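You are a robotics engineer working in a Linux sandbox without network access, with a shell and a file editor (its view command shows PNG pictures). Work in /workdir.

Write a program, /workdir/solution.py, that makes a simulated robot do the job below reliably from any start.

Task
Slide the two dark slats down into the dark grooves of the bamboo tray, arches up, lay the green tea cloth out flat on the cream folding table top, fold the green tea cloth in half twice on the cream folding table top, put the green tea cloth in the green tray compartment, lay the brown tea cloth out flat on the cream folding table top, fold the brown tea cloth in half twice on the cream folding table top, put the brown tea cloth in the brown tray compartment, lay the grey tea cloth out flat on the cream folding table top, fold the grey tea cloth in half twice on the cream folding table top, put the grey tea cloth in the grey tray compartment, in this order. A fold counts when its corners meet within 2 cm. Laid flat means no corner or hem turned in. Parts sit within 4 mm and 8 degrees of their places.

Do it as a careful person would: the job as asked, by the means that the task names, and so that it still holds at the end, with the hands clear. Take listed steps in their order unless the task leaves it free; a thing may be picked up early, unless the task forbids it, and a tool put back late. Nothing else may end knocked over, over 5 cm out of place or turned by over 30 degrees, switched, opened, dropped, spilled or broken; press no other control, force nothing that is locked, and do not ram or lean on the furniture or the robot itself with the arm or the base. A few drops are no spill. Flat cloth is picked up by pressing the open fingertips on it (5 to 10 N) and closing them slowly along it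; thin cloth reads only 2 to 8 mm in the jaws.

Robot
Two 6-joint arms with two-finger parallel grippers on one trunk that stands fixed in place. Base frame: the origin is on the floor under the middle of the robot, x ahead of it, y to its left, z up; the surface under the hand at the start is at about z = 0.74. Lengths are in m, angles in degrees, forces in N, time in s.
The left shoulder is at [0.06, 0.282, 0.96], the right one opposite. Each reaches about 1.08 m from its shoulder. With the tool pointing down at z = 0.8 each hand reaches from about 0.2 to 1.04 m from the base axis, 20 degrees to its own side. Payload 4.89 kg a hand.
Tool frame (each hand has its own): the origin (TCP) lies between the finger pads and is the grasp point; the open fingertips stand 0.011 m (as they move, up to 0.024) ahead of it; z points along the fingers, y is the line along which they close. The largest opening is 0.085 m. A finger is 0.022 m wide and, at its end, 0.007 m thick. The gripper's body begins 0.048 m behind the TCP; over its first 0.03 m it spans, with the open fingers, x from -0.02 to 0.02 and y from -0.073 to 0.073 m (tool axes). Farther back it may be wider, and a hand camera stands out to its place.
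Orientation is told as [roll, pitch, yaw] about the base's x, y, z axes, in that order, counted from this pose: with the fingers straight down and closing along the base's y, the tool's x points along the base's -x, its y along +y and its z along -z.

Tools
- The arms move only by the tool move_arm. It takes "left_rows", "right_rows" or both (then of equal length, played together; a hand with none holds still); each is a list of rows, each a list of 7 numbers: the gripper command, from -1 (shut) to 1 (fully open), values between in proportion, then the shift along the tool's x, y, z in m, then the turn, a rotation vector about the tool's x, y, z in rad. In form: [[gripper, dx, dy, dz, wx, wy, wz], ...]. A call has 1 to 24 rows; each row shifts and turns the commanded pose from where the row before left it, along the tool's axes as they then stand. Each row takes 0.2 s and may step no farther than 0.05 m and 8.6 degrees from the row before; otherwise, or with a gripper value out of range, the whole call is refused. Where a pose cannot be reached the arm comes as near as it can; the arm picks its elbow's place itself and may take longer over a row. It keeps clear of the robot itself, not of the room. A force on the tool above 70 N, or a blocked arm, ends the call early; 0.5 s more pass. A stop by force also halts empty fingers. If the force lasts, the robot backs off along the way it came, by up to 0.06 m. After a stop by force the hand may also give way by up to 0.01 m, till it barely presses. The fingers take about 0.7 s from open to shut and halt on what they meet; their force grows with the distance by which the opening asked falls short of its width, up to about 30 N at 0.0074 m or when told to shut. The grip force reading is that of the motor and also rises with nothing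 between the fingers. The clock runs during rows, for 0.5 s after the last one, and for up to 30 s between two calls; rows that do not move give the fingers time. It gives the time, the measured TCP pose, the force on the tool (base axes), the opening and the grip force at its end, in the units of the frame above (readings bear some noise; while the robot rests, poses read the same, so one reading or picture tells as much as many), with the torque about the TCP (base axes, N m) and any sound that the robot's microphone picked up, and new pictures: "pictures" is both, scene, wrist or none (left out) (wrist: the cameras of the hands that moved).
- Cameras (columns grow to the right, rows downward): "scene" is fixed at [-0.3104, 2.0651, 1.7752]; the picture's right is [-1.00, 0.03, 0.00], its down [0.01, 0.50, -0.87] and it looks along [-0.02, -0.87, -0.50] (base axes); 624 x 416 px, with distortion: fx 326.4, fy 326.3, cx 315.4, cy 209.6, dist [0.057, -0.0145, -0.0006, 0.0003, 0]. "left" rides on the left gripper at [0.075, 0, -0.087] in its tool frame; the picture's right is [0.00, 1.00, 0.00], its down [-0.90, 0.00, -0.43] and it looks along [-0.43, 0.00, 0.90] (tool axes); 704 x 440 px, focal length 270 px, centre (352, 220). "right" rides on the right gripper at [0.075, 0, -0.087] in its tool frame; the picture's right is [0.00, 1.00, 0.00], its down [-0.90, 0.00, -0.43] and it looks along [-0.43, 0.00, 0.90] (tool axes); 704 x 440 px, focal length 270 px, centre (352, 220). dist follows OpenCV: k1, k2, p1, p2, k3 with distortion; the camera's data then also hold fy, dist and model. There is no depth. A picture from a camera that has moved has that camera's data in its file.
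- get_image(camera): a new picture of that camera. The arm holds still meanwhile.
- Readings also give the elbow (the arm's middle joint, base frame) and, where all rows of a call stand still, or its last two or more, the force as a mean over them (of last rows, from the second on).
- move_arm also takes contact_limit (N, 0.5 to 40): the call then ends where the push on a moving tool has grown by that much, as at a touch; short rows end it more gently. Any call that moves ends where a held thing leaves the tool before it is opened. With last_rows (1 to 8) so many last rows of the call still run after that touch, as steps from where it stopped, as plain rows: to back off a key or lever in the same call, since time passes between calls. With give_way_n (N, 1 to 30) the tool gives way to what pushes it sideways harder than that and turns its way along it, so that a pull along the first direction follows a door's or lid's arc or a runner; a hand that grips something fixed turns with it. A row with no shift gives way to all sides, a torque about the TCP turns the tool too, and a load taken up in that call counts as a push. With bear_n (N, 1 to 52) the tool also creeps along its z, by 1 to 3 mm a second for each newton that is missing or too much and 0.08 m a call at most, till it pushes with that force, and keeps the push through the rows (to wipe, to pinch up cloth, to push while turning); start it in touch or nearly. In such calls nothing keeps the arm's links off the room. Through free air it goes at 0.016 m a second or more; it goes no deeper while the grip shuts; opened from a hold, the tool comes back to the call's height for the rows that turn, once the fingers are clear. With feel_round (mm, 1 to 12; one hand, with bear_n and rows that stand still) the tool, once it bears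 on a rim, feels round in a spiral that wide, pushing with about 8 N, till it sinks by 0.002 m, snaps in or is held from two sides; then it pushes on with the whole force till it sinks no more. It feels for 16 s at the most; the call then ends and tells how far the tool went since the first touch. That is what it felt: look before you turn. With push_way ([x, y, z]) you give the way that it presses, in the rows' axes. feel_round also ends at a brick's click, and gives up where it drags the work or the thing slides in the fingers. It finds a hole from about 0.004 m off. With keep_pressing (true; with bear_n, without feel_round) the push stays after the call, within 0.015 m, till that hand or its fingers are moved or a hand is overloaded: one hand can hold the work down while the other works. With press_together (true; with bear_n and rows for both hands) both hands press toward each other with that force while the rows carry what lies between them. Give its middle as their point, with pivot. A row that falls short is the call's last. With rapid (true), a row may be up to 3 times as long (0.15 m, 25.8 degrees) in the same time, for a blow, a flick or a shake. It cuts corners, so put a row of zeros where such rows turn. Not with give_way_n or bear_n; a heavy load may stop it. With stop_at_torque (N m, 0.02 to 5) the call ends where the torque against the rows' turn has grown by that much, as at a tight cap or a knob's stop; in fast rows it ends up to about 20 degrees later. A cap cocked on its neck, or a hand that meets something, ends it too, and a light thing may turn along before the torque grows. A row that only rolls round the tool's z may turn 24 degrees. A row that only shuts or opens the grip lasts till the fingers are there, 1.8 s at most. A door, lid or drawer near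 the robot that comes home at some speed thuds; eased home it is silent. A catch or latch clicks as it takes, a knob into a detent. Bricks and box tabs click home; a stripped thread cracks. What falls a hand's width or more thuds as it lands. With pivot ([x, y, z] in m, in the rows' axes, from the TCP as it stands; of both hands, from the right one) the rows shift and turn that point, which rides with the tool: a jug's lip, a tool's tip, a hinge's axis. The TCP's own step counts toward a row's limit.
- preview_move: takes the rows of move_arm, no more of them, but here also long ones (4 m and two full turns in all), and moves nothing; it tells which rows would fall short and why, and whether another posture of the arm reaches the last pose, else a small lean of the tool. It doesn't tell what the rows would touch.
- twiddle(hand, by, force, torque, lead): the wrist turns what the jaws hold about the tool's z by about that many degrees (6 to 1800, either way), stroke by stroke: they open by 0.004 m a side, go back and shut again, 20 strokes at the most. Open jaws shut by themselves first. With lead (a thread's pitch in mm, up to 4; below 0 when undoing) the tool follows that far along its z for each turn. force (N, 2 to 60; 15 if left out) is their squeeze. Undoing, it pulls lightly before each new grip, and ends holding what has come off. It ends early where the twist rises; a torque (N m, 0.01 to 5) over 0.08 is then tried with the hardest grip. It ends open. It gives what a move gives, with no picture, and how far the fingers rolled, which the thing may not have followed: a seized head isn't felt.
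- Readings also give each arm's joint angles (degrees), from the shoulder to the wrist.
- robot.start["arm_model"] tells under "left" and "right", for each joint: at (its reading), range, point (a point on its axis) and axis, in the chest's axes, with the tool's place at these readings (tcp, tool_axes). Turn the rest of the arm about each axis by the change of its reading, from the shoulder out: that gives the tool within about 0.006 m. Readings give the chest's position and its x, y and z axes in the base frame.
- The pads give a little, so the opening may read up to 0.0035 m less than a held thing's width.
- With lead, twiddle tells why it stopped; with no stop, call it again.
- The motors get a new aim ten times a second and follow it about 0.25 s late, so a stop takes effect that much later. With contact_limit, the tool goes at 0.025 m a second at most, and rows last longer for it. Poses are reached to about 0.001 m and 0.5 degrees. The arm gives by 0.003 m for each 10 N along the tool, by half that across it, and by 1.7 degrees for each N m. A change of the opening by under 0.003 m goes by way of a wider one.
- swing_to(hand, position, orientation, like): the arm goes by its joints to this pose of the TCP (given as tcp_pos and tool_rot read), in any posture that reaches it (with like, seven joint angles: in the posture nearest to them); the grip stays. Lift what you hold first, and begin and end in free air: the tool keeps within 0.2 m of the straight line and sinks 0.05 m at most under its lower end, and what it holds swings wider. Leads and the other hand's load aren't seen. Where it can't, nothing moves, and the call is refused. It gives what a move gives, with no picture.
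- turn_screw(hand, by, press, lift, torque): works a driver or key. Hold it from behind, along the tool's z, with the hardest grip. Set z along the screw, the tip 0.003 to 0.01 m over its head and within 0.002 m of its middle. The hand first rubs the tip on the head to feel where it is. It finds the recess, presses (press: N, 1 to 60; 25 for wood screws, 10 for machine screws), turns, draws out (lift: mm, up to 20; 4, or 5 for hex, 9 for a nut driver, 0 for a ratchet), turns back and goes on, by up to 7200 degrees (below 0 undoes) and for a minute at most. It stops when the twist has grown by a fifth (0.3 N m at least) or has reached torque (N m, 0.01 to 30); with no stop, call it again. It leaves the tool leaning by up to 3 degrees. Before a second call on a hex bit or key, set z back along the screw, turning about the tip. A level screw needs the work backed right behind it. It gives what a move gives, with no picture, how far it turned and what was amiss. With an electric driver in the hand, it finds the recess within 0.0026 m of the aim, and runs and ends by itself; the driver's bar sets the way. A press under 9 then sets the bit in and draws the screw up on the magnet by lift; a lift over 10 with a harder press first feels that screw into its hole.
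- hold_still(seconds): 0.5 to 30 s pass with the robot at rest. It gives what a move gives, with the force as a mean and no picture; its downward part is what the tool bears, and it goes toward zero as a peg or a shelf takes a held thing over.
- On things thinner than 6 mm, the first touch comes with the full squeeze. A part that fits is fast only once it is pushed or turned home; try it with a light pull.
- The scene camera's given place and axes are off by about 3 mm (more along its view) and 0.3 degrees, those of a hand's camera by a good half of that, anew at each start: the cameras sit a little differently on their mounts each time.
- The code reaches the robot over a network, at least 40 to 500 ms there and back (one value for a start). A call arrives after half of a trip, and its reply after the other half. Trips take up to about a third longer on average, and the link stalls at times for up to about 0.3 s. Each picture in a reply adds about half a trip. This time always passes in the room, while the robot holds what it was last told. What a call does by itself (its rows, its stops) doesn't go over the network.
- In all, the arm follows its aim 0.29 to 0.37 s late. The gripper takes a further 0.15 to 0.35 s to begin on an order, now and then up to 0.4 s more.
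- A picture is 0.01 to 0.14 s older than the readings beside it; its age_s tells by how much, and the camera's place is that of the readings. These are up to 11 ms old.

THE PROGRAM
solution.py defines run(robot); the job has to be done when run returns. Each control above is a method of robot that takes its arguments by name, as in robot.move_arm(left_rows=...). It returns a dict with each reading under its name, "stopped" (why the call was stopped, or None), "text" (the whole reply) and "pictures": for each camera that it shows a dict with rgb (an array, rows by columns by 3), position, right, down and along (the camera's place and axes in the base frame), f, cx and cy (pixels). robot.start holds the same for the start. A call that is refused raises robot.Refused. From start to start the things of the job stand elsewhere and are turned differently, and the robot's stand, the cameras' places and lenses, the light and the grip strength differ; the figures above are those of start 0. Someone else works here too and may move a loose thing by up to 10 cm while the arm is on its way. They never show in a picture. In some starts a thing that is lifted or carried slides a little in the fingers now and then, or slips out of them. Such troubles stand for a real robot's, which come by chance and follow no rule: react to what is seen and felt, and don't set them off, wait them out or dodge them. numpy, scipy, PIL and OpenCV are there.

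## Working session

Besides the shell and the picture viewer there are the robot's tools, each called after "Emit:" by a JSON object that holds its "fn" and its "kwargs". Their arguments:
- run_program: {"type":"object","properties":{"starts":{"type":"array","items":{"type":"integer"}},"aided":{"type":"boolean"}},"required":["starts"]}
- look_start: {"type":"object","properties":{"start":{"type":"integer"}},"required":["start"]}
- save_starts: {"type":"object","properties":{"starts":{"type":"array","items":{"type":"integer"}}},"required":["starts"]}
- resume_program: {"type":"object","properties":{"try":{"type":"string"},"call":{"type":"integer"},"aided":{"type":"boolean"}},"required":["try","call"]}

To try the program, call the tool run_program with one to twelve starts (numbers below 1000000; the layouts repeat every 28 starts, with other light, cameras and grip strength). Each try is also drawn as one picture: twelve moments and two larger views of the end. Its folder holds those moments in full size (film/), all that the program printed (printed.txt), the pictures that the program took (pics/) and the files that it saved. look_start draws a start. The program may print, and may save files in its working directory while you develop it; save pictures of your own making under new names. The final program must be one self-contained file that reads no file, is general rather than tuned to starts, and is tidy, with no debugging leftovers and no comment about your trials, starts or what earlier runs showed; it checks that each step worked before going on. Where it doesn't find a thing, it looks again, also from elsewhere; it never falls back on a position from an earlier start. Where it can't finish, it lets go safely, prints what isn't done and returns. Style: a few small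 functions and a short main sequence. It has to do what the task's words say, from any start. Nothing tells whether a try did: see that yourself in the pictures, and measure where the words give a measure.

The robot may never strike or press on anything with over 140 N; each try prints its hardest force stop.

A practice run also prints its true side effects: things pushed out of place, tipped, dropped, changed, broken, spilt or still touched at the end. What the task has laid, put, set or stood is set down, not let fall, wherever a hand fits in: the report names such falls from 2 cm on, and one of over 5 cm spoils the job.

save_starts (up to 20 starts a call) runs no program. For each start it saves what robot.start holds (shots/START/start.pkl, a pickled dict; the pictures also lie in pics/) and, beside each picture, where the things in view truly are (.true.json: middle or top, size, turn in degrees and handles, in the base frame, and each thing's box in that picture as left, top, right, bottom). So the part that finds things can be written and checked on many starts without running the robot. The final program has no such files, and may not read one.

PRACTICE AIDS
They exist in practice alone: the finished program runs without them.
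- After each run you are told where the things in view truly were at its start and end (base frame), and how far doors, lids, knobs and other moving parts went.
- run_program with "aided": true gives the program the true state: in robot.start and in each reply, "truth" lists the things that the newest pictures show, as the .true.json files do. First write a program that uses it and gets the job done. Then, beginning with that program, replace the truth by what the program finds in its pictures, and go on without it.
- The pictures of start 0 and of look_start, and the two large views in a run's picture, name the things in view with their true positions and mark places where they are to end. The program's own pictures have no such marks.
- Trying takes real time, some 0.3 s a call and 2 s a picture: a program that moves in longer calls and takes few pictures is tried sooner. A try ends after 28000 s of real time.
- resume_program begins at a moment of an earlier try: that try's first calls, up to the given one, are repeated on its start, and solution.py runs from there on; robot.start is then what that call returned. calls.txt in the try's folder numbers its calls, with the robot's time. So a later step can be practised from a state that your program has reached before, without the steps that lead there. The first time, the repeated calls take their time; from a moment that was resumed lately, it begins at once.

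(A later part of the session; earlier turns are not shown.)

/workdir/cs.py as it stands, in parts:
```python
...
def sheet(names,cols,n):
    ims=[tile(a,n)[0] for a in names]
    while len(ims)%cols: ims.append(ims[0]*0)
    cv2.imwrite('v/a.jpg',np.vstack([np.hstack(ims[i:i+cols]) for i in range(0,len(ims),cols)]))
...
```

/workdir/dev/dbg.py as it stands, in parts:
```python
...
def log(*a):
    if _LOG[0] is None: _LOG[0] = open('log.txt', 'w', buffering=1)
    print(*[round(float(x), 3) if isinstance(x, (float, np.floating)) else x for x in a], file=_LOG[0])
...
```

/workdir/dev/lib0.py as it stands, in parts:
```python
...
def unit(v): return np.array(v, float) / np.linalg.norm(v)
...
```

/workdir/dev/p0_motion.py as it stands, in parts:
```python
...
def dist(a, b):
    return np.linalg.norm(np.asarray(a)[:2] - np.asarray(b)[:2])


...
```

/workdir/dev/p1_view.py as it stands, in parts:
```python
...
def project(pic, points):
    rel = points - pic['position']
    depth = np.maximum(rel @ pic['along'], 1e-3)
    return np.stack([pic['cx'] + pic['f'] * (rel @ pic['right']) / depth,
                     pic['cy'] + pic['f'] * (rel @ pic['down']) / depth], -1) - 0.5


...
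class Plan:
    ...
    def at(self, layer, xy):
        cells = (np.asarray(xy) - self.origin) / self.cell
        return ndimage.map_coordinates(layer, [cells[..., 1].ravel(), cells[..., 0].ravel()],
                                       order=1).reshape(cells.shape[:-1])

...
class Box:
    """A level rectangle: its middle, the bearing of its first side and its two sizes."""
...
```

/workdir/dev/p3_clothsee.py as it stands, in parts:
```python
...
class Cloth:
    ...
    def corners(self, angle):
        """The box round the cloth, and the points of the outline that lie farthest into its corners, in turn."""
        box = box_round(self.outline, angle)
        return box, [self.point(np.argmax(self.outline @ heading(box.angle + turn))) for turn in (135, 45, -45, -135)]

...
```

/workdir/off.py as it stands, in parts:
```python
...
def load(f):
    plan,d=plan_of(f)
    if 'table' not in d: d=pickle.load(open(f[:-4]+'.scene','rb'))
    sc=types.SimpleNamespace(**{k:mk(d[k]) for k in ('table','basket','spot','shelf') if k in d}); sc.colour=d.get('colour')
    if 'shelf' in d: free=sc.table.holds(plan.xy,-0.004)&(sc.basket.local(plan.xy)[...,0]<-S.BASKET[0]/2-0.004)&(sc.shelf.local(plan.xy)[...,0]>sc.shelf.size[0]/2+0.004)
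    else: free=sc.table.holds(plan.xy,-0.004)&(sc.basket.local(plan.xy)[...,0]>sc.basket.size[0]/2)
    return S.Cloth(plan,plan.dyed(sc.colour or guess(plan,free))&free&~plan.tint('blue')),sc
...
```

```bash
cd /workdir; cat > s28.py <<'E'
import sys,glob,re
for d in sorted(glob.glob(f'runs/{sys.argv[1]}_start*')):
    o=d[-3:]+':'; lifts=0; inf=False
    for l in open(d+'/log.txt'):
        w=l.split()
        if not w: continue
        if w[0] in('pair','single'): lifts+=1
        elif w[0]=='FLAT': o+=f'\n   [{lifts} lifts] t{float(w[1]):.0f}'; lifts=0; inf=True
        elif w[0]=='VARIANT': o+=' '+''.join(w[1:])
        elif w[0]=='pinch' and inf: o+=' p'+'/'.join(re.findall(r'[\d.]+',l))
        elif w[0]=='rect?' and inf: o+=' r'+'x'.join(re.findall(r'\d+',l)[:2])
        elif len(w)>1 and w[1]=='area' and inf: o+=' '+w[0][:4]
        elif len(w)>1 and w[1]=='SPREAD': o+=' S'+w[4]
        elif len(w)>1 and w[1]=='intray': o+=f' tray({w[0][:4]} {float(w[2]):.0f},{float(w[3]):.0f})'
        elif w[0] in('OPENOUT','PLACED','CAUGHT','stretch','scoop'): o+=' '+w[0]
        elif w[0]=='flat?': inf=False
        elif 'STOP' in l and 'contact' not in l and 'touch' not in l: o+=' STOP:'+l.split('STOP')[1][:40]
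    print(o,f'[{lifts}]')
E
python3 s28.py 028
```

```text
299: STOP: row 4 (right hand): the force on the to STOP: row 2 (right hand): the held thing left STOP: row 12 (right hand): the force on the t STOP: row 13 (right hand): the force on the t STOP: row 13 (right hand): the force on the t STOP: row 17 (left hand): the force on the to STOP: row 9 (right hand): the force on the to STOP: row 5 (right hand): the force on the to STOP: row 4 (right hand): the force on the to
   [2 lifts] t383 BL p2.0/2.3 k038 r255x127 p3.7/3.2 k040 r138x145 S52 k043 r137x144 S53 scoop p3.2 r139x141 S22 tray(k044 133,0) OPENOUT p2.2 k045 STOP: row 6 (right hand): the force on the to STOP: row 7 (right hand): the force on the to STOP: row 6 (right hand): the force on the to STOP: row 4 (right hand): the force on the to STOP: row 3 (right hand): the force on the to STOP: row 6 (right hand): the force on the to STOP: row 5 (right hand): the force on the to
   [11 lifts] t820 CH p2.4/2.6 k059 r253x130 p2.5/1.7 k060 r248x136 p7.0/2.0 k061 r243x135 stretch k062 r252x134 p2.5/1.4 k063 r244x135 stretch k064 r252x135 p3.2/2.0 k066 r133x140 S24 scoop p4.0 r132x141 S38 tray(k069 127,0) PLACED [0]
300: STOP: row 8 (right hand): the force on the to STOP: row 9 (right hand): the force on the to STOP: row 2 (left hand): the held thing left  STOP: row 4 (left hand): the force on the too STOP: row 5 (right hand): the force on the to STOP: row 5 (right hand): the force on the to
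   [4 lifts] t294 CL p2.1/1.9 k025 r251x129 p2.9/2.0 k027 r128x132 S6 k030 r132x128 S7 scoop p2.7 k031 r126x133 S7 scoop p7.2 k032 r126x133 S6 scoop p5.9 k033 r125x134 S6 scoop p3.1 r135x136 S32 tray(k034 131,0) PLACED p1.9 k038 STOP: row 8 (right hand): the force on the to STOP: row 5 (right hand): the force on the to STOP: row 3 (right hand): the force on the to
   [3 lifts] t602 FL p2.5/2.6 k043 r255x129 p3.1/2.9 k045 r130x140 S26 k048 r129x140 S27 scoop p3.4 r134x139 S27 tray(k049 127,0) PLACED p2.5 k053 STOP: row 7 (right hand): the force on the to STOP: row 3 (left hand): the force on the too STOP: row 5 (left hand): the force on the too [3]
301: STOP: row 6 (right hand): the force on the to STOP: row 6 (right hand): the force on the to STOP: row 3 (left hand): the force on the too STOP: row 6 (left hand): the force on the too STOP: row 4 (left hand): the force on the too STOP: row 2 (right hand): the held thing left STOP: row 3 (right hand): the force on the to STOP: row 3 (right hand): the force on the to STOP: row 7 (left hand): the force on the too STOP: row 2 (left hand): the held thing left  STOP: row 4 (left hand): the force on the too STOP: row 2 (right hand): the held thing left STOP: row 4 (right hand): the force on the to STOP: row 2 (right hand): the held thing left STOP: row 4 (right hand): the force on the to STOP: row 8 (right hand): the force on the to STOP: row 6 (left hand): the force on the too STOP: row 2 (left hand): the held thing left  STOP: row 3 (right hand): the force on the to STOP: row 4 (left hand): the force on the too STOP: row 4 (left hand): the force on the too [16]
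302: STOP: row 9 (right hand): the force on the to STOP: row 7 (right hand): the force on the to STOP: row 7 (left hand): the force on the too
   [2 lifts] t226 BH p2.7/2.3 k020 r254x127 p4.4/4.0 k022 r134x140 S20 OPENOUT p2.5 k023 STOP: row 15 (right hand): the force on the t STOP: row 3 (right hand): the force on the to
   [2 lifts] t377 CL p2.5/2.4 k027 r253x126 p3.9/4.0 k029 r129x135 S24 k032 r132x139 S24 scoop p3.6 r137x144 S27 tray(k033 135,0) PLACED p2.3 k037 STOP: row 7 (right hand): the force on the to STOP: row 4 (right hand): the force on the to
   [2 lifts] t615 FL p2.6/2.7 k041 r252x128 p2.9/3.4 k043 k044 r165x175 k045 STOP: row 11 (right hand): the force on the t STOP: row 3 (right hand): the force on the to STOP: row 5 (right hand): the force on the to
   [4 lifts] t818 BL p2.4/2.7 k051 r252x127 p4.2/2.5 k053 r128x128 S25 k056 r130x130 S24 scoop p7.8 k057 r127x127 S25 scoop p3.2 r135x136 S22 tray(k058 128,0) PLACED [0]
303: STOP: row 9 (right hand): the force on the to STOP: row 9 (right hand): the force on the to STOP: row 8 (right hand): the force on the to STOP: row 4 (right hand): the force on the to
   [2 lifts] t212 CH p2.7/2.2 k021 r253x131 p3.5/2.6 k023 r127x141 S19 scoop p5.3 r139x137 S34 tray(k026 134,0) OPENOUT p3.4 k027 STOP: row 3 (left hand): the force on the too STOP: row 3 (right hand): the force on the to STOP: row 4 (left hand): the force on the too STOP: row 6 (right hand): the force on the to STOP: row 7 (right hand): the force on the to STOP: row 6 (right hand): the force on the to STOP: row 4 (right hand): the force on the to STOP: row 7 (right hand): the force on the to STOP: row 8 (right hand): the force on the to STOP: row 3 (left hand): the force on the too STOP: row 3 (left hand): the force on the too STOP: row 5 (left hand): the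 force on the too STOP: row 4 (left hand): the force on the too [17]
304: STOP: row 8 (right hand): the force on the to STOP: row 7 (left hand): the force on the too STOP: row 4 (left hand): the force on the too STOP: row 5 (left hand): the force on the too
   [3 lifts] t266 FL p2.6/2.5 k023 r254x127 p5.0/2.0 k025 r140x134 S50 OPENOUT p2.4 k026 STOP: row 20 (right hand): the force on the t STOP: row 6 (right hand): the force on the to
   [2 lifts] t410 BL p2.5/2.3 k029 r252x129 p3.6/7.2 k031 r137x143 S44 k034 r137x144 S44 scoop p3.2 r141x140 S28 tray(k035 130,0) PLACED p2.4 k039 STOP: row 6 (right hand): the force on the to STOP: row 5 (left hand): the force on the too
   [2 lifts] t638 CH p2.9/2.4 k043 r253x127 STOP: row 2 (left hand): the held thing left  p5.3/0.0 p4.0 k045 r128x142 S20 scoop p7.1 k048 r128x141 S20 scoop p2.9 r134x142 S27 tray(k049 137,0) PLACED p3.5 k053 STOP: row 10 (right hand): the force on the t [1]
305: STOP: row 8 (right hand): the force on the to STOP: row 7 (right hand): the force on the to STOP: row 2 (left hand): the held thing left  STOP: row 5 (left hand): the force on the too
   [2 lifts] t214 BL p2.6/2.9 k021 r255x128 p4.3/2.7 k023 r126x137 S14 k026 r127x136 S13 scoop p3.9 r129x139 S25 tray(k027 115,0) OPENOUT p4.1 k028 STOP: row 5 (right hand): the force on the to STOP: row 10 (right hand): the force on the t STOP: row 9 (right hand): the force on the to STOP: row 3 (left hand): the force on the too STOP: row 4 (right hand): the force on the to STOP: row 6 (left hand): the force on the too STOP: row 5 (right hand): the force on the to STOP: row 2 (left hand): the held thing left  STOP: row 3 (left hand): the force on the too STOP: row 4 (left hand): the force on the too STOP: row 4 (right hand): the force on the to STOP: row 4 (right hand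): the force on the to STOP: row 5 (left hand): the force on the too STOP: row 3 (right hand): the force on the to [15]
306: STOP: row 7 (right hand): the force on the to STOP: row 7 (left hand): the force on the too STOP: row 4 (left hand): the force on the too
   [2 lifts] t232 CL p2.1/2.8 k022 r255x128 p4.1/4.2 k024 r128x133 S6 k027 r132x133 S11 scoop p3.1 r134x133 S24 tray(k028 130,0) PLACED p2.6 k032 STOP: row 9 (right hand): the force on the to STOP: row 5 (left hand): the force on the too STOP: row 5 (left hand): the force on the too
   [4 lifts] t530 FL p3.0/2.4 k039 r252x129 p3.7/2.4 k041 r132x126 S27 k044 r134x127 S29 scoop p3.3 r142x135 S36 tray(k045 134,0) PLACED p2.2 k049 STOP: row 7 (right hand): the force on the to STOP: row 4 (left hand): the force on the too
   [2 lifts] t756 BL p2.8/2.9 k053 r254x130 p2.5/2.5 k054 r241x132 stretch k055 r246x130 p8.8/3.6 k056 r240x136 stretch k057 r250x132 p3.5/4.4 k059 r129x139 S17 k062 k063 r128x139 S16 scoop p8.7 k064 k065 r128x139 S19 scoop p3.7 r141x139 S40 tray(k066 144,0) PLACED [0]
307: STOP: row 10 (right hand): the force on the t STOP: row 9 (left hand): the force on the too STOP: row 6 (right hand): the force on the to STOP: row 2 (left hand): the held thing left  STOP: row 3 (right hand): the force on the to
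   [3 lifts] t258 FL p2.0/2.0 k022 r254x134 p2.9/2.9 k024 r171x133 k025 STOP: row 5 (left hand): the force on the too STOP: row 4 (right hand): the force on the to STOP: row 7 (left hand): the force on the too STOP: row 3 (right hand): the force on the to STOP: row 4 (right hand): the force on the to STOP: row 8 (right hand): the force on the to STOP: row 4 (right hand): the force on the to STOP: row 5 (right hand): the force on the to STOP: row 7 (right hand): the force on the to STOP: row 4 (right hand): the force on the to [16]
308: STOP: row 8 (right hand): the force on the to STOP: row 2 (left hand): the held thing left  STOP: row 5 (right hand): the force on the to
   [2 lifts] t229 BH p1.8/2.1 k023 r264x134 p3.1/2.9 k025 r139x135 S34 OPENOUT p1.8 k026 STOP: row 11 (right hand): the force on the t STOP: row 4 (left hand): the force on the too STOP: row 3 (right hand): the force on the to
   [4 lifts] t417 CL p2.3/1.8 k031 r253x129 p2.4/3.2 k032 r236x129 stretch k033 r249x130 p2.5/4.7 k034 r236x128 stretch k035 r252x129 p2.8/3.0 k036 r233x131 stretch k037 r249x130 p8.4/4.9 k038 r240x135 stretch k039 r249x132 p3.2/3.5 k041 r136x147 S47 k044 r135x145 S44 scoop p3.5 r137x144 S50 tray(k045 134,0) PLACED p2.0 k049 STOP: row 7 (right hand): the force on the to STOP: row 5 (right hand): the force on the to
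   [2 lifts] t746 FL p2.4/2.1 k053 r255x130 p5.1/4.8 k055 r136x145 S27 k058 r134x143 S24 scoop p3.1 r137x139 S26 tray(k059 137,0) PLACED [0]
309: STOP: row 9 (right hand): the force on the to STOP: row 5 (right hand): the force on the to STOP: row 3 (right hand): the force on the to
   [2 lifts] t229 CH p2.5/2.9 k022 r263x136 p3.1/2.1 k024 r137x142 S23 scoop p7.6 k027 r126x138 S5 scoop p2.8 r134x142 S23 tray(k028 126,0) OPENOUT p5.1 k029 STOP: row 8 (left hand): the force on the too STOP: row 3 (right hand): the force on the to STOP: row 4 (right hand): the force on the to
   [5 lifts] t522 FL p2.4/2.4 k037 r255x129 p4.4/2.0 k039 r136x133 S29 k042 r132x129 S28 scoop p3.3 r134x132 S28 tray(k043 126,0) PLACED p2.6 k047 STOP: row 8 (left hand): the force on the too STOP: row 4 (left hand): the force on the too
   [2 lifts] t742 BH p2.8/2.8 k050 r253x132 p4.2/2.4 k052 r129x141 S7 scoop p4.6 r134x141 S25 tray(k055 135,0) PLACED [0]
310: STOP: row 7 (right hand): the force on the to STOP: row 4 (right hand): the force on the to
   [2 lifts] t212 FL p2.1/2.3 k022 r254x127 p3.3/3.2 k024 r128x132 S12 k027 r130x134 S24 scoop p8.0 k028 r131x136 S24 scoop p3.3 r130x145 S24 tray(k029 134,0) PLACED p2.7 k033 STOP: row 8 (right hand): the force on the to STOP: row 3 (left hand): the force on the too STOP: row 6 (right hand): the force on the to STOP: row 4 (right hand): the force on the to STOP: row 3 (right hand): the force on the to STOP: row 3 (left hand): the force on the too
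   [6 lifts] t575 BL p2.3/2.9 k043 r251x124 p4.1/3.2 k045 r126x128 S5 k048 r129x131 S8 scoop p4.2 r132x136 S12 tray(k049 132,0) PLACED p4.2 k053 STOP: row 4 (left hand): the force on the too STOP: row 5 (left hand): the force on the too [4]
```

```bash
cd /workdir; sed -i "/elif 'STOP' in l/d" s28.py; cat > sq.py <<'E'
import sys,glob,re
def cases(run):
    out=[]
    for d in sorted(glob.glob(f'runs/{run}_start*')):
        for l in open(d+'/log.txt'):
            w=l.split()
            if not w: continue
            if w[0]=='VARIANT': c=dict(d=d[5:],fold=w[1],carry=w[2],areas=[],scoops=[]); out.append(c)
            elif out and out[-1]['d']==d[5:]:
                if len(w)>1 and w[1]=='area': c['areas'].append(w[0][:4])
                if w[0]=='pinch' and 'sq' not in c: c['p']='/'.join(re.findall(r'[\d.]+',l))
                if w[0]=='HANG2': c['hang']=w[1][:4]; c['strip']=c['areas'][-1]
                if w[0]=='FOLDED' and 'hang' in c: c['sq']=c['areas'][-1]
                if w[0]=='scoop': c['last']=c['areas'][-1]
                if w[0]=='pinch' and 'last' in c and 'tray' not in c: c['scoops']+=re.findall(r'[\d.]+',l)
                if len(w)>1 and w[1]=='intray': c['tray']=w[0][:4]
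    return sorted([c for c in out if 'sq' in c],key=lambda c:c['fold'])
E
rm -f v/a.jpg; python3 - <<'E'
import sq,cs
C=sq.cases('028'); print(len(C))
cs.sheet([f"{c['d']}/{c['sq']}:{'F' if c['fold']=='F' else 'B'}:{c['fold']}{c['p']}" for c in C],7,224)
E
```

```text
25
```

View /workdir/v/a.jpg

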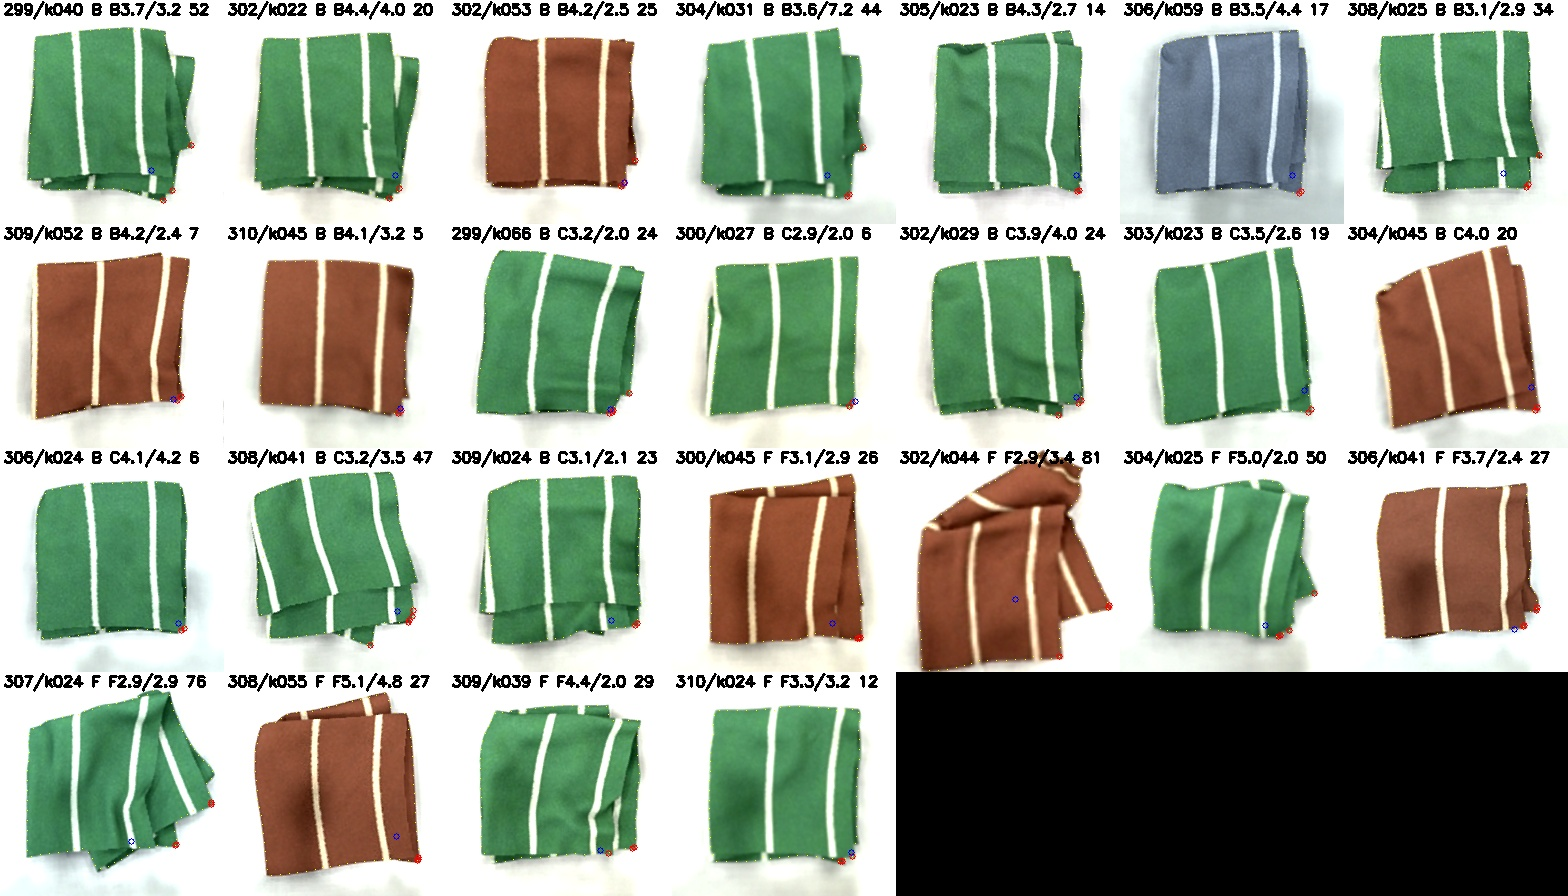

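```bash
cd /workdir; rm -f v/a.jpg v/b.jpg; python3 - <<'E'
import sq,cs,os
C=sq.cases('028')
os.system('python3 zoom.py v/b.jpg 6 0.145 260 '+' '.join(f"{c['d']}/{c['strip']}" for c in C[:18]))
N=[]
for c in sorted([c for c in C if 'tray' in c],key=lambda c:c['carry']):
    F=c['fold']=='F'
    N+=[f"{c['d']}/{c['last']}:{'' if F else 'b' if c['carry']=='L' else 'B'}:{c['carry']}",f"{c['d']}/{c['tray']}:{'' if F else 'b'}:{c['scoops'][-1]}"]
cs.sheet(N,8,196)
E
```

```text
(no output)
```

View /workdir/v/b.jpg

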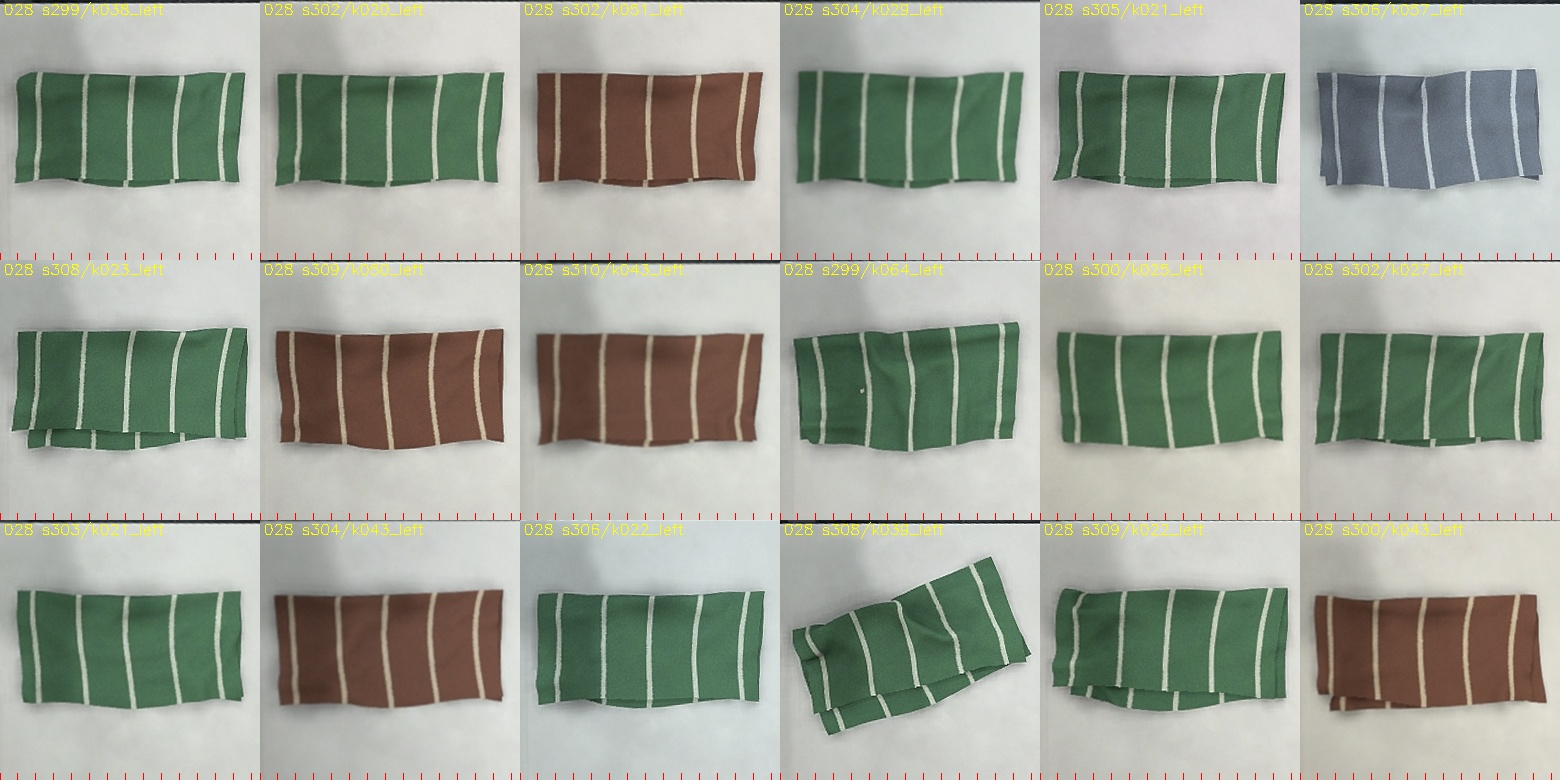

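View /workdir/v/a.jpg

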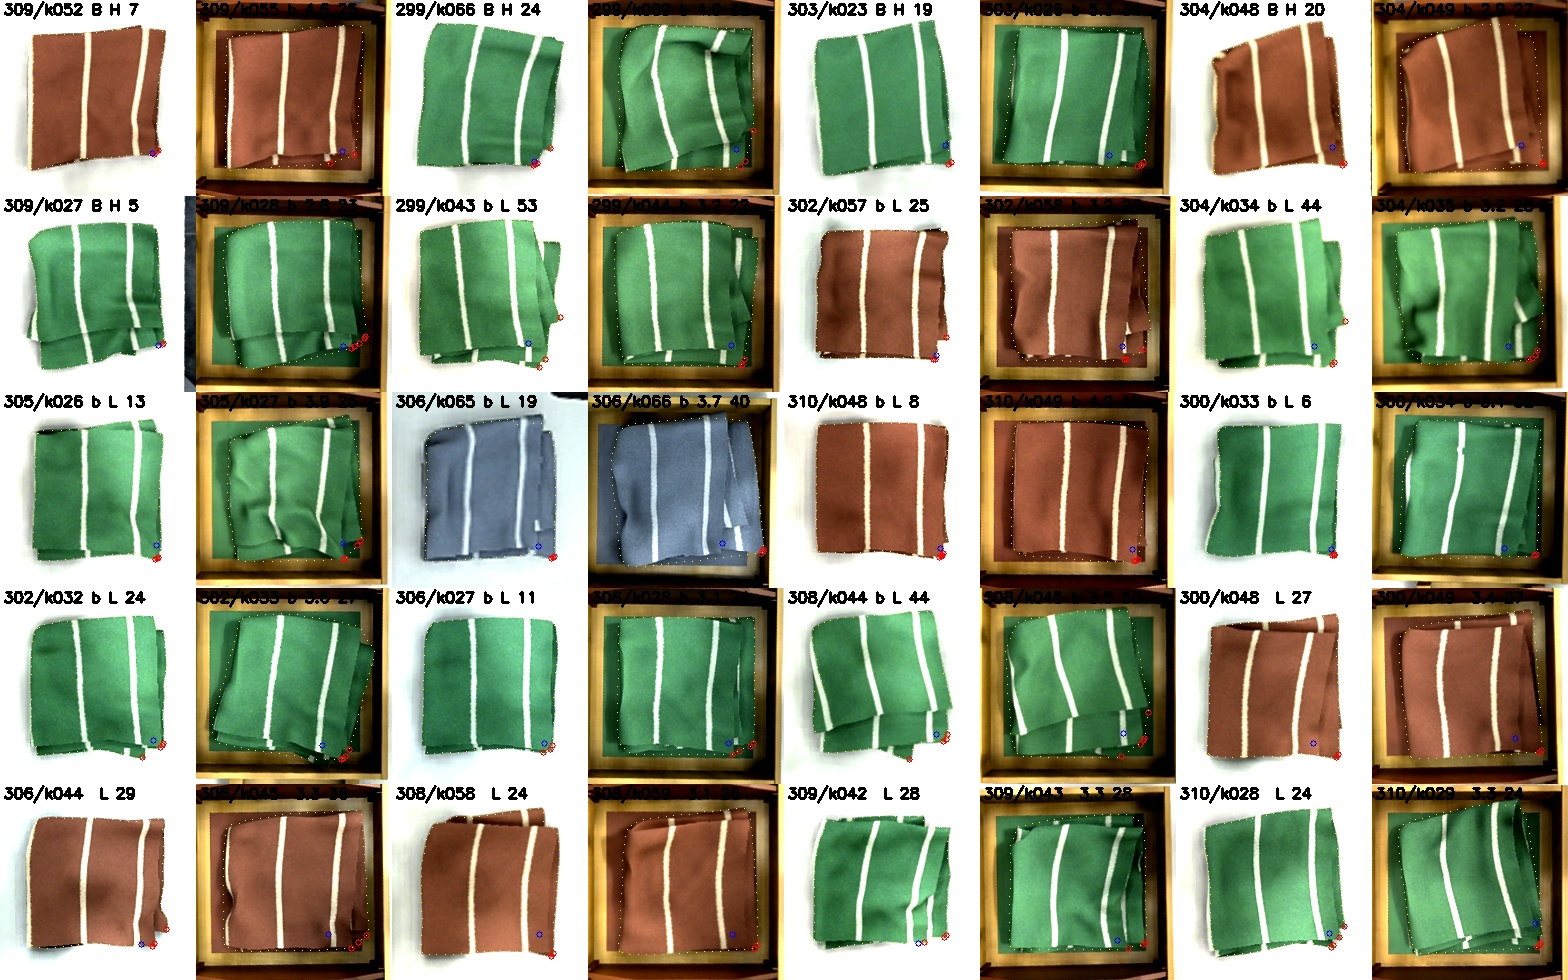

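```bash
cd /workdir; cat kk.py; rm -f v/a.jpg; python3 kk.py 8 196 028_start301:15:60 028_start307:25:60; grep -vE "^  #" runs/028_start301/log.txt | sed -n 25,140p | cut -c1-110 | tr '\n' '|' | cut -c1-5000
```

```text
import sys,glob,os
from PIL import Image,ImageDraw
cols,w=int(sys.argv[1]),int(sys.argv[2]); fs=[]
for a in sys.argv[3:]:
    d,lo,hi=a.split(':')
    fs+=[f for f in sorted(glob.glob(f'runs/{d}/k*.jpg')) if int(lo)<=int(os.path.basename(f)[1:4])<=int(hi)]
W=Image.new('RGB',(cols*w,(len(fs)+cols-1)//cols*w))
for i,f in enumerate(fs):
    im=Image.open(f).transpose(Image.FLIP_TOP_BOTTOM).rotate(-45,Image.BICUBIC); s=im.size[0]; im=im.crop((s*.14,s*.14,s*.86,s*.86)).resize((w,w),Image.LANCZOS); ImageDraw.Draw(im).text((2,2),f[5:-4],fill=(255,255,0)); W.paste(im,(i%cols*w,i//cols*w))
W.save('v/a.jpg',quality=88)
pair [(0.0, 160), (0.95, 82)] -1.0|pinch {'right': 2.5, 'left': 2.2}|sense -1.0 [-88, -88]|span 0.201|k019_left area 0.676|flat? [0.169 0.142 0.239 0.221] [119.  77.  90. 153.] [0.222 0.242] 73.513|worth 2.468|pair [(1.0, 90), (0.99, 77)] -1.0|pinch {'right': 1.7, 'left': 2.2}|sense -1.0 [86, 86]|span 0.158|k020_left area 0.921|flat? [0.213 0.234 0.218 0.226] [ 92. 139.  72. 132.] [0.242 0.247] 40.4|pull|k021_left area 0.95|flat? [0.225 0.229 0.231 0.227] [ 90. 161.  71. 140.] [0.248 0.248] 40.7|worth 0|single right 1.0|pinch {'right': 2.0}|k022_left area 0.518|flat? [0.296 0.052 0.255 0.138] [132.  98. 129.  76.] [0.129 0.323] 29.055|worth 0|CONE|pair [(0.0, 192), (0.6, 132)] -1.0|pinch {'right': 2.1, 'left': 2.1}|sense -1.0 [-86, -86]|span 0.185|k023_left area 0.694|flat? [0.14  0.233 0.209 0.254] [ 75. 100.  72.  96.] [0.254 0.218] 64.29|worth 2.046|pair [(1.0, 75), (1.0, 99)] 1.0|pinch {'right': 2.0, 'left': 2.0}|sense 1.0 [-88, -88]|span 0.157|k024_left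 area 0.847|flat? [0.197 0.235 0.203 0.24 ] [ 89. 128.  95. 114.] [0.249 0.22 ] 43.191|pull|k025_left area 0.862|flat? [0.207 0.233 0.209 0.238] [ 84. 118.  95. 127.] [0.247 0.224] 43.363|worth 1.455|pair [(0.02, 95), (1.0, 109)] -1.0|pinch {'right': 0.0, 'left': 1.9}|pinch {'right': 3.3}|sense -1.0 [89, 89]|span 0.131|k026_left area 0.818|flat? [0.232 0.214 0.231 0.179] [140.  83.  95.  98.] [0.226 0.243] 48.487|worth 2.535|pair [(1.0, 95), (1.0, 83)] -1.0|pinch {'right': 1.8, 'left': 2.1}|sense -1.0 [-89, -89]|span 0.157|k027_left area 0.939|flat? [0.224 0.218 0.229 0.236] [109. 170.  83.  86.] [0.254 0.244] 42.969|pull|k028_left area 0.948|k029_left area 0.944|flat? [0.226 0.221 0.229 0.236] [106. 167.  83.  88.] [0.248 0.247] 45.0|worth 2.19|pair [(1.0, 86), (1.0, 104)] 1.0|pinch {'right': 1.8, 'left': 2.1}|sense 1.0 [89, 90]|span 0.168|k030_left area 0.925|flat? [0.234 0.226 0.208 0.241] [ 90. 105. 137.  78.] [0.25  0.242] 46.388|pull|k031_left area 0.95|flat? [0.238 0.23  0.209 0.244] [ 87.  99. 138.  84.] [0.25  0.249] 45.0|worth 2.05|pair [(1.0, 84), (1.0, 86)] 1.0|pinch {'right': 1.0, 'left': 0.2}|pinch {'right': 2.0, 'left': 2.7}|sense 1.0 [-90, -90]|span 0.157|k032_left area 0.842|flat? [0.208 0.229 0.198 0.237] [ 86.  86. 104. 126.] [0.245 0.225] 48.601|pull|k033_left area 0.864|flat? [0.218 0.229 0.209 0.234] [ 80.  84. 101. 140.] [0.246 0.228] 49.497|worth 1.242|pair [(0.03, 101), (0.96, 84)] -1.0|pinch {'right': 0.1, 'left': 8.8}|pinch {'right': 8.0}|sense -1.0 [86, 86]|span 0.132|k034_left area 0.831|flat? [0.228 0.219 0.234 0.185] [146.  78. 115.  90.] [0.229 0.243] 49.368|pull|k035_left area 0.852|k036_left area 0.847|flat? [0.224 0.232 0.24  0.187] [108.  74. 110.  96.] [0.234 0.244] 50.553|worth 2.433|pair [(1.0, 110), (1.0, 74)] -1.0|pinch {'right':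 0.0, 'left': 0.9}|pinch {'right': 2.8, 'left': 2.3}|sense -1.0 [89, 89]|span 0.155|k037_left area 0.885|flat? [0.224 0.221 0.228 0.206] [106. 164.  72.  86.] [0.243 0.246] 48.462|pull|k038_left area 0.93|flat? [0.236 0.225 0.23  0.216] [ 95. 164.  70.  99.] [0.246 0.25 ] 49.921|worth 2.02|pair [(0.99, 99), (0.98, 70)] -1.0|pinch {'right': 1.9, 'left': 2.2}|sense -1.0 [89, 89]|span 0.157|k039_left area 0.943|flat? [0.233 0.228 0.225 0.223] [ 97. 170.  73. 116.] [0.249 0.249] 44.251|pull|k040_left area 0.946|flat? [0.237 0.244 0.209 0.223] [ 91. 124.  75. 102.] [0.251 0.247] 44.256|STUCK|worth 3.269|pair [(0.74, 75), (1.84, 124)] -1.0|pinch {'right': 2.4, 'left': 0.1}|
```

View /workdir/v/a.jpg

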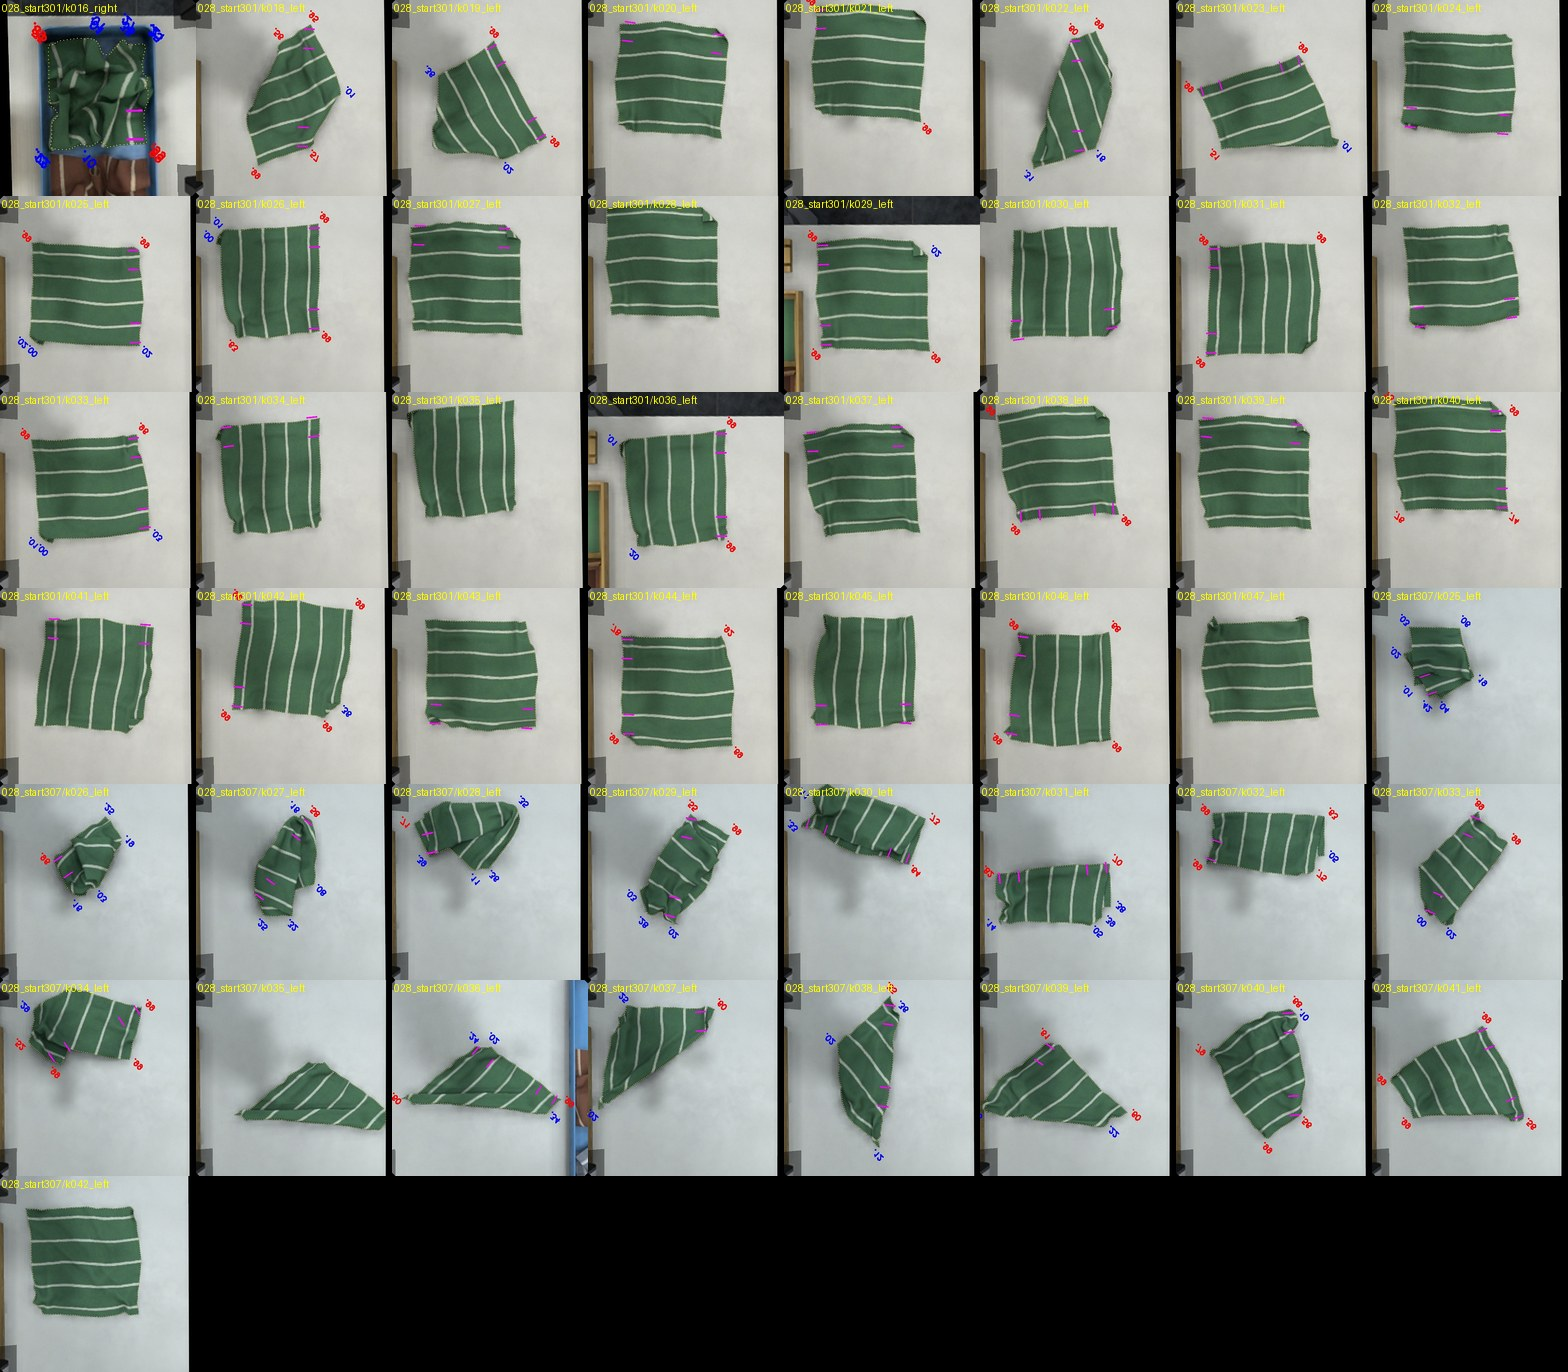

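```bash
cd /workdir; rm -f v/a.jpg; python3 kk.py 10 156 028_start303:26:60 028_start305:27:60 028_start299:44:58
```

```text
(no output)
```

View /workdir/v/a.jpg

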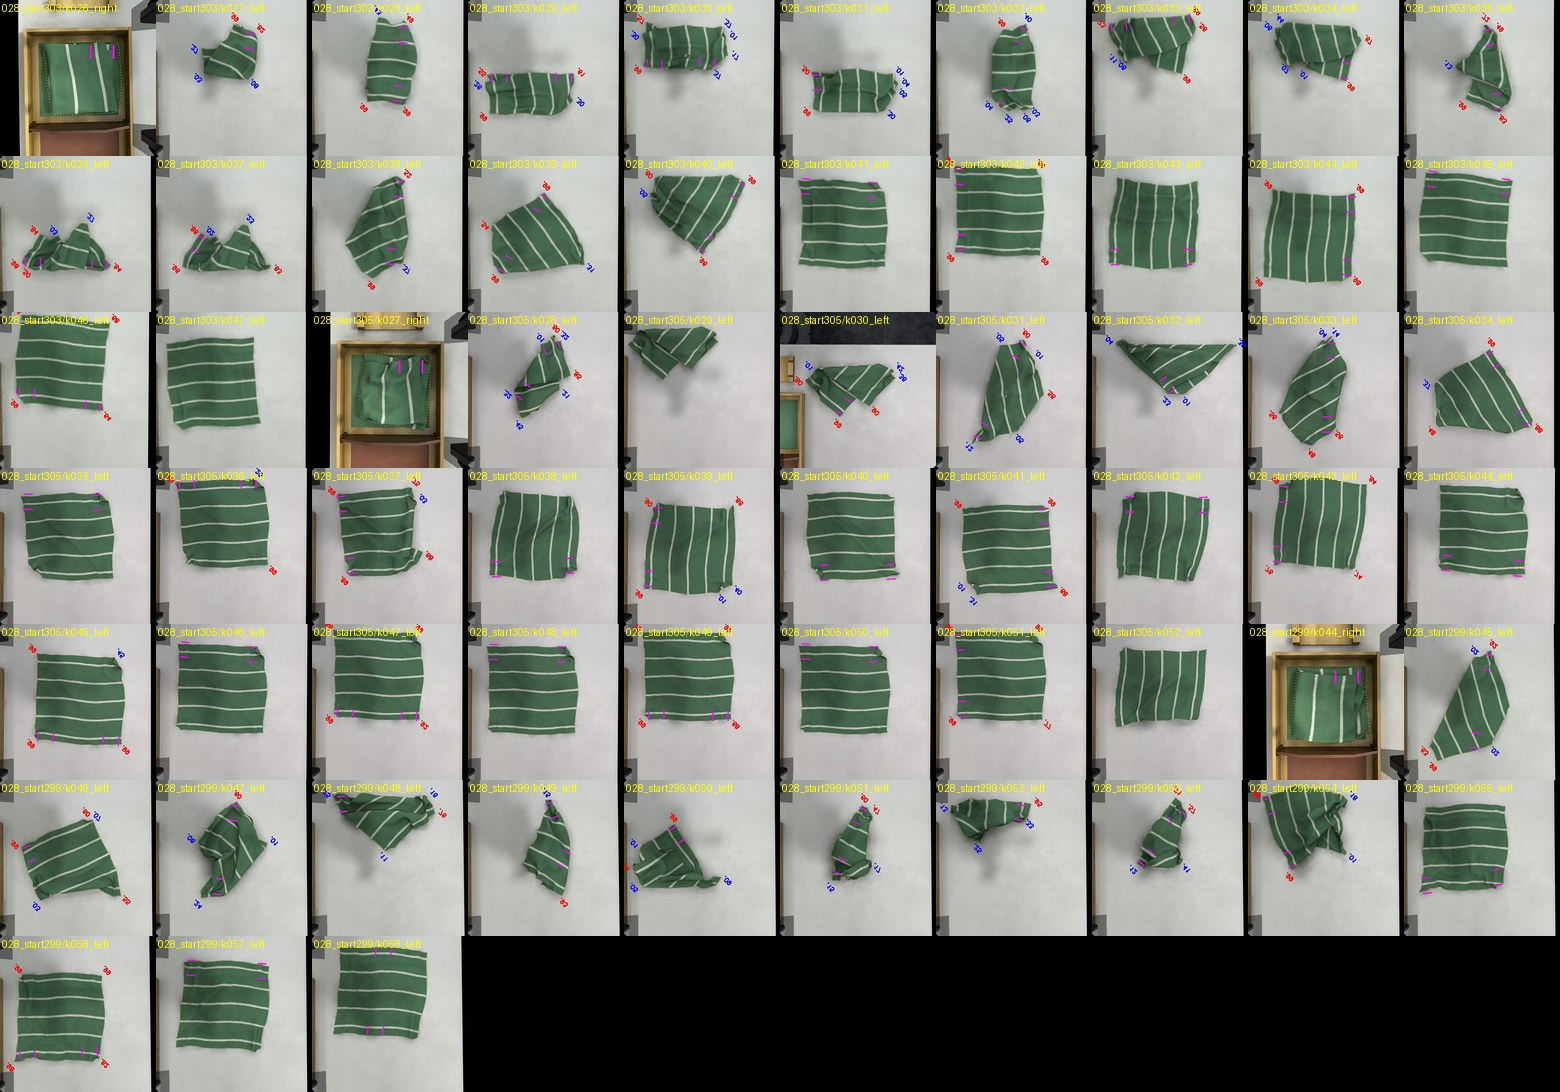

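```bash
cd /workdir; cat > kn.py <<'E'
import sys,glob,numpy as np,cv2,off
S=off.S
def tile(name,n,half=0.04):
    name,*k=name.split(':')
    cl=off.load(glob.glob(f'runs/{name}_*.pkl')[0])[0]; pl=cl.plan; box,cs=cl.corners(45)
    mid=pl.xy[cl.mask].mean(0); k=int(k[0]) if k else np.argmin([S.dist(c.xy,mid) for c in cs]); c=cs[k].xy+0.012*S.unit(mid-cs[k].xy)
    g=np.stack(np.meshgrid(np.linspace(-half,half,n),np.linspace(half,-half,n)),-1); xy=c+g@S.Box(c,45,(1,1)).axes
    px=S.project(pl.pic,np.dstack([xy,np.full((n,n),0.742)])).astype(np.float32)
    im=cv2.remap(np.asarray(pl.pic['rgb'],np.float32),px,None,cv2.INTER_CUBIC)[...,::-1]; m=pl.at(cl.depth,xy)>0.005
    im=np.clip((im*120/np.median(im[m].max(1))-120)*1.5+130,0,255).astype(np.uint8).copy()
    cv2.putText(im,name[9:],(3,14),0,0.5,(0,0,255),1); return im
if __name__=='__main__':
    cols,n=int(sys.argv[1]),int(sys.argv[2]); ims=[tile(a,n) for a in sys.argv[3:]]
    while len(ims)%cols: ims.append(ims[0]*0)
    cv2.imwrite('v/a.jpg',np.vstack([np.hstack(ims[i:i+cols]) for i in range(0,len(ims),cols)]))
E
rm -f v/a.jpg; python3 kn.py 8 190 $(for k in 20:1 21:1 25:3 27 29 31 36:0 38 40 42 44 47:0; do echo 028_start301/k0$k; done) $(for k in 35:1 36:1 37:1 39:2 41:3 43 44 45 46 48 50 52; do echo 028_start305/k0$k; done)
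```

```text
(no output)
```

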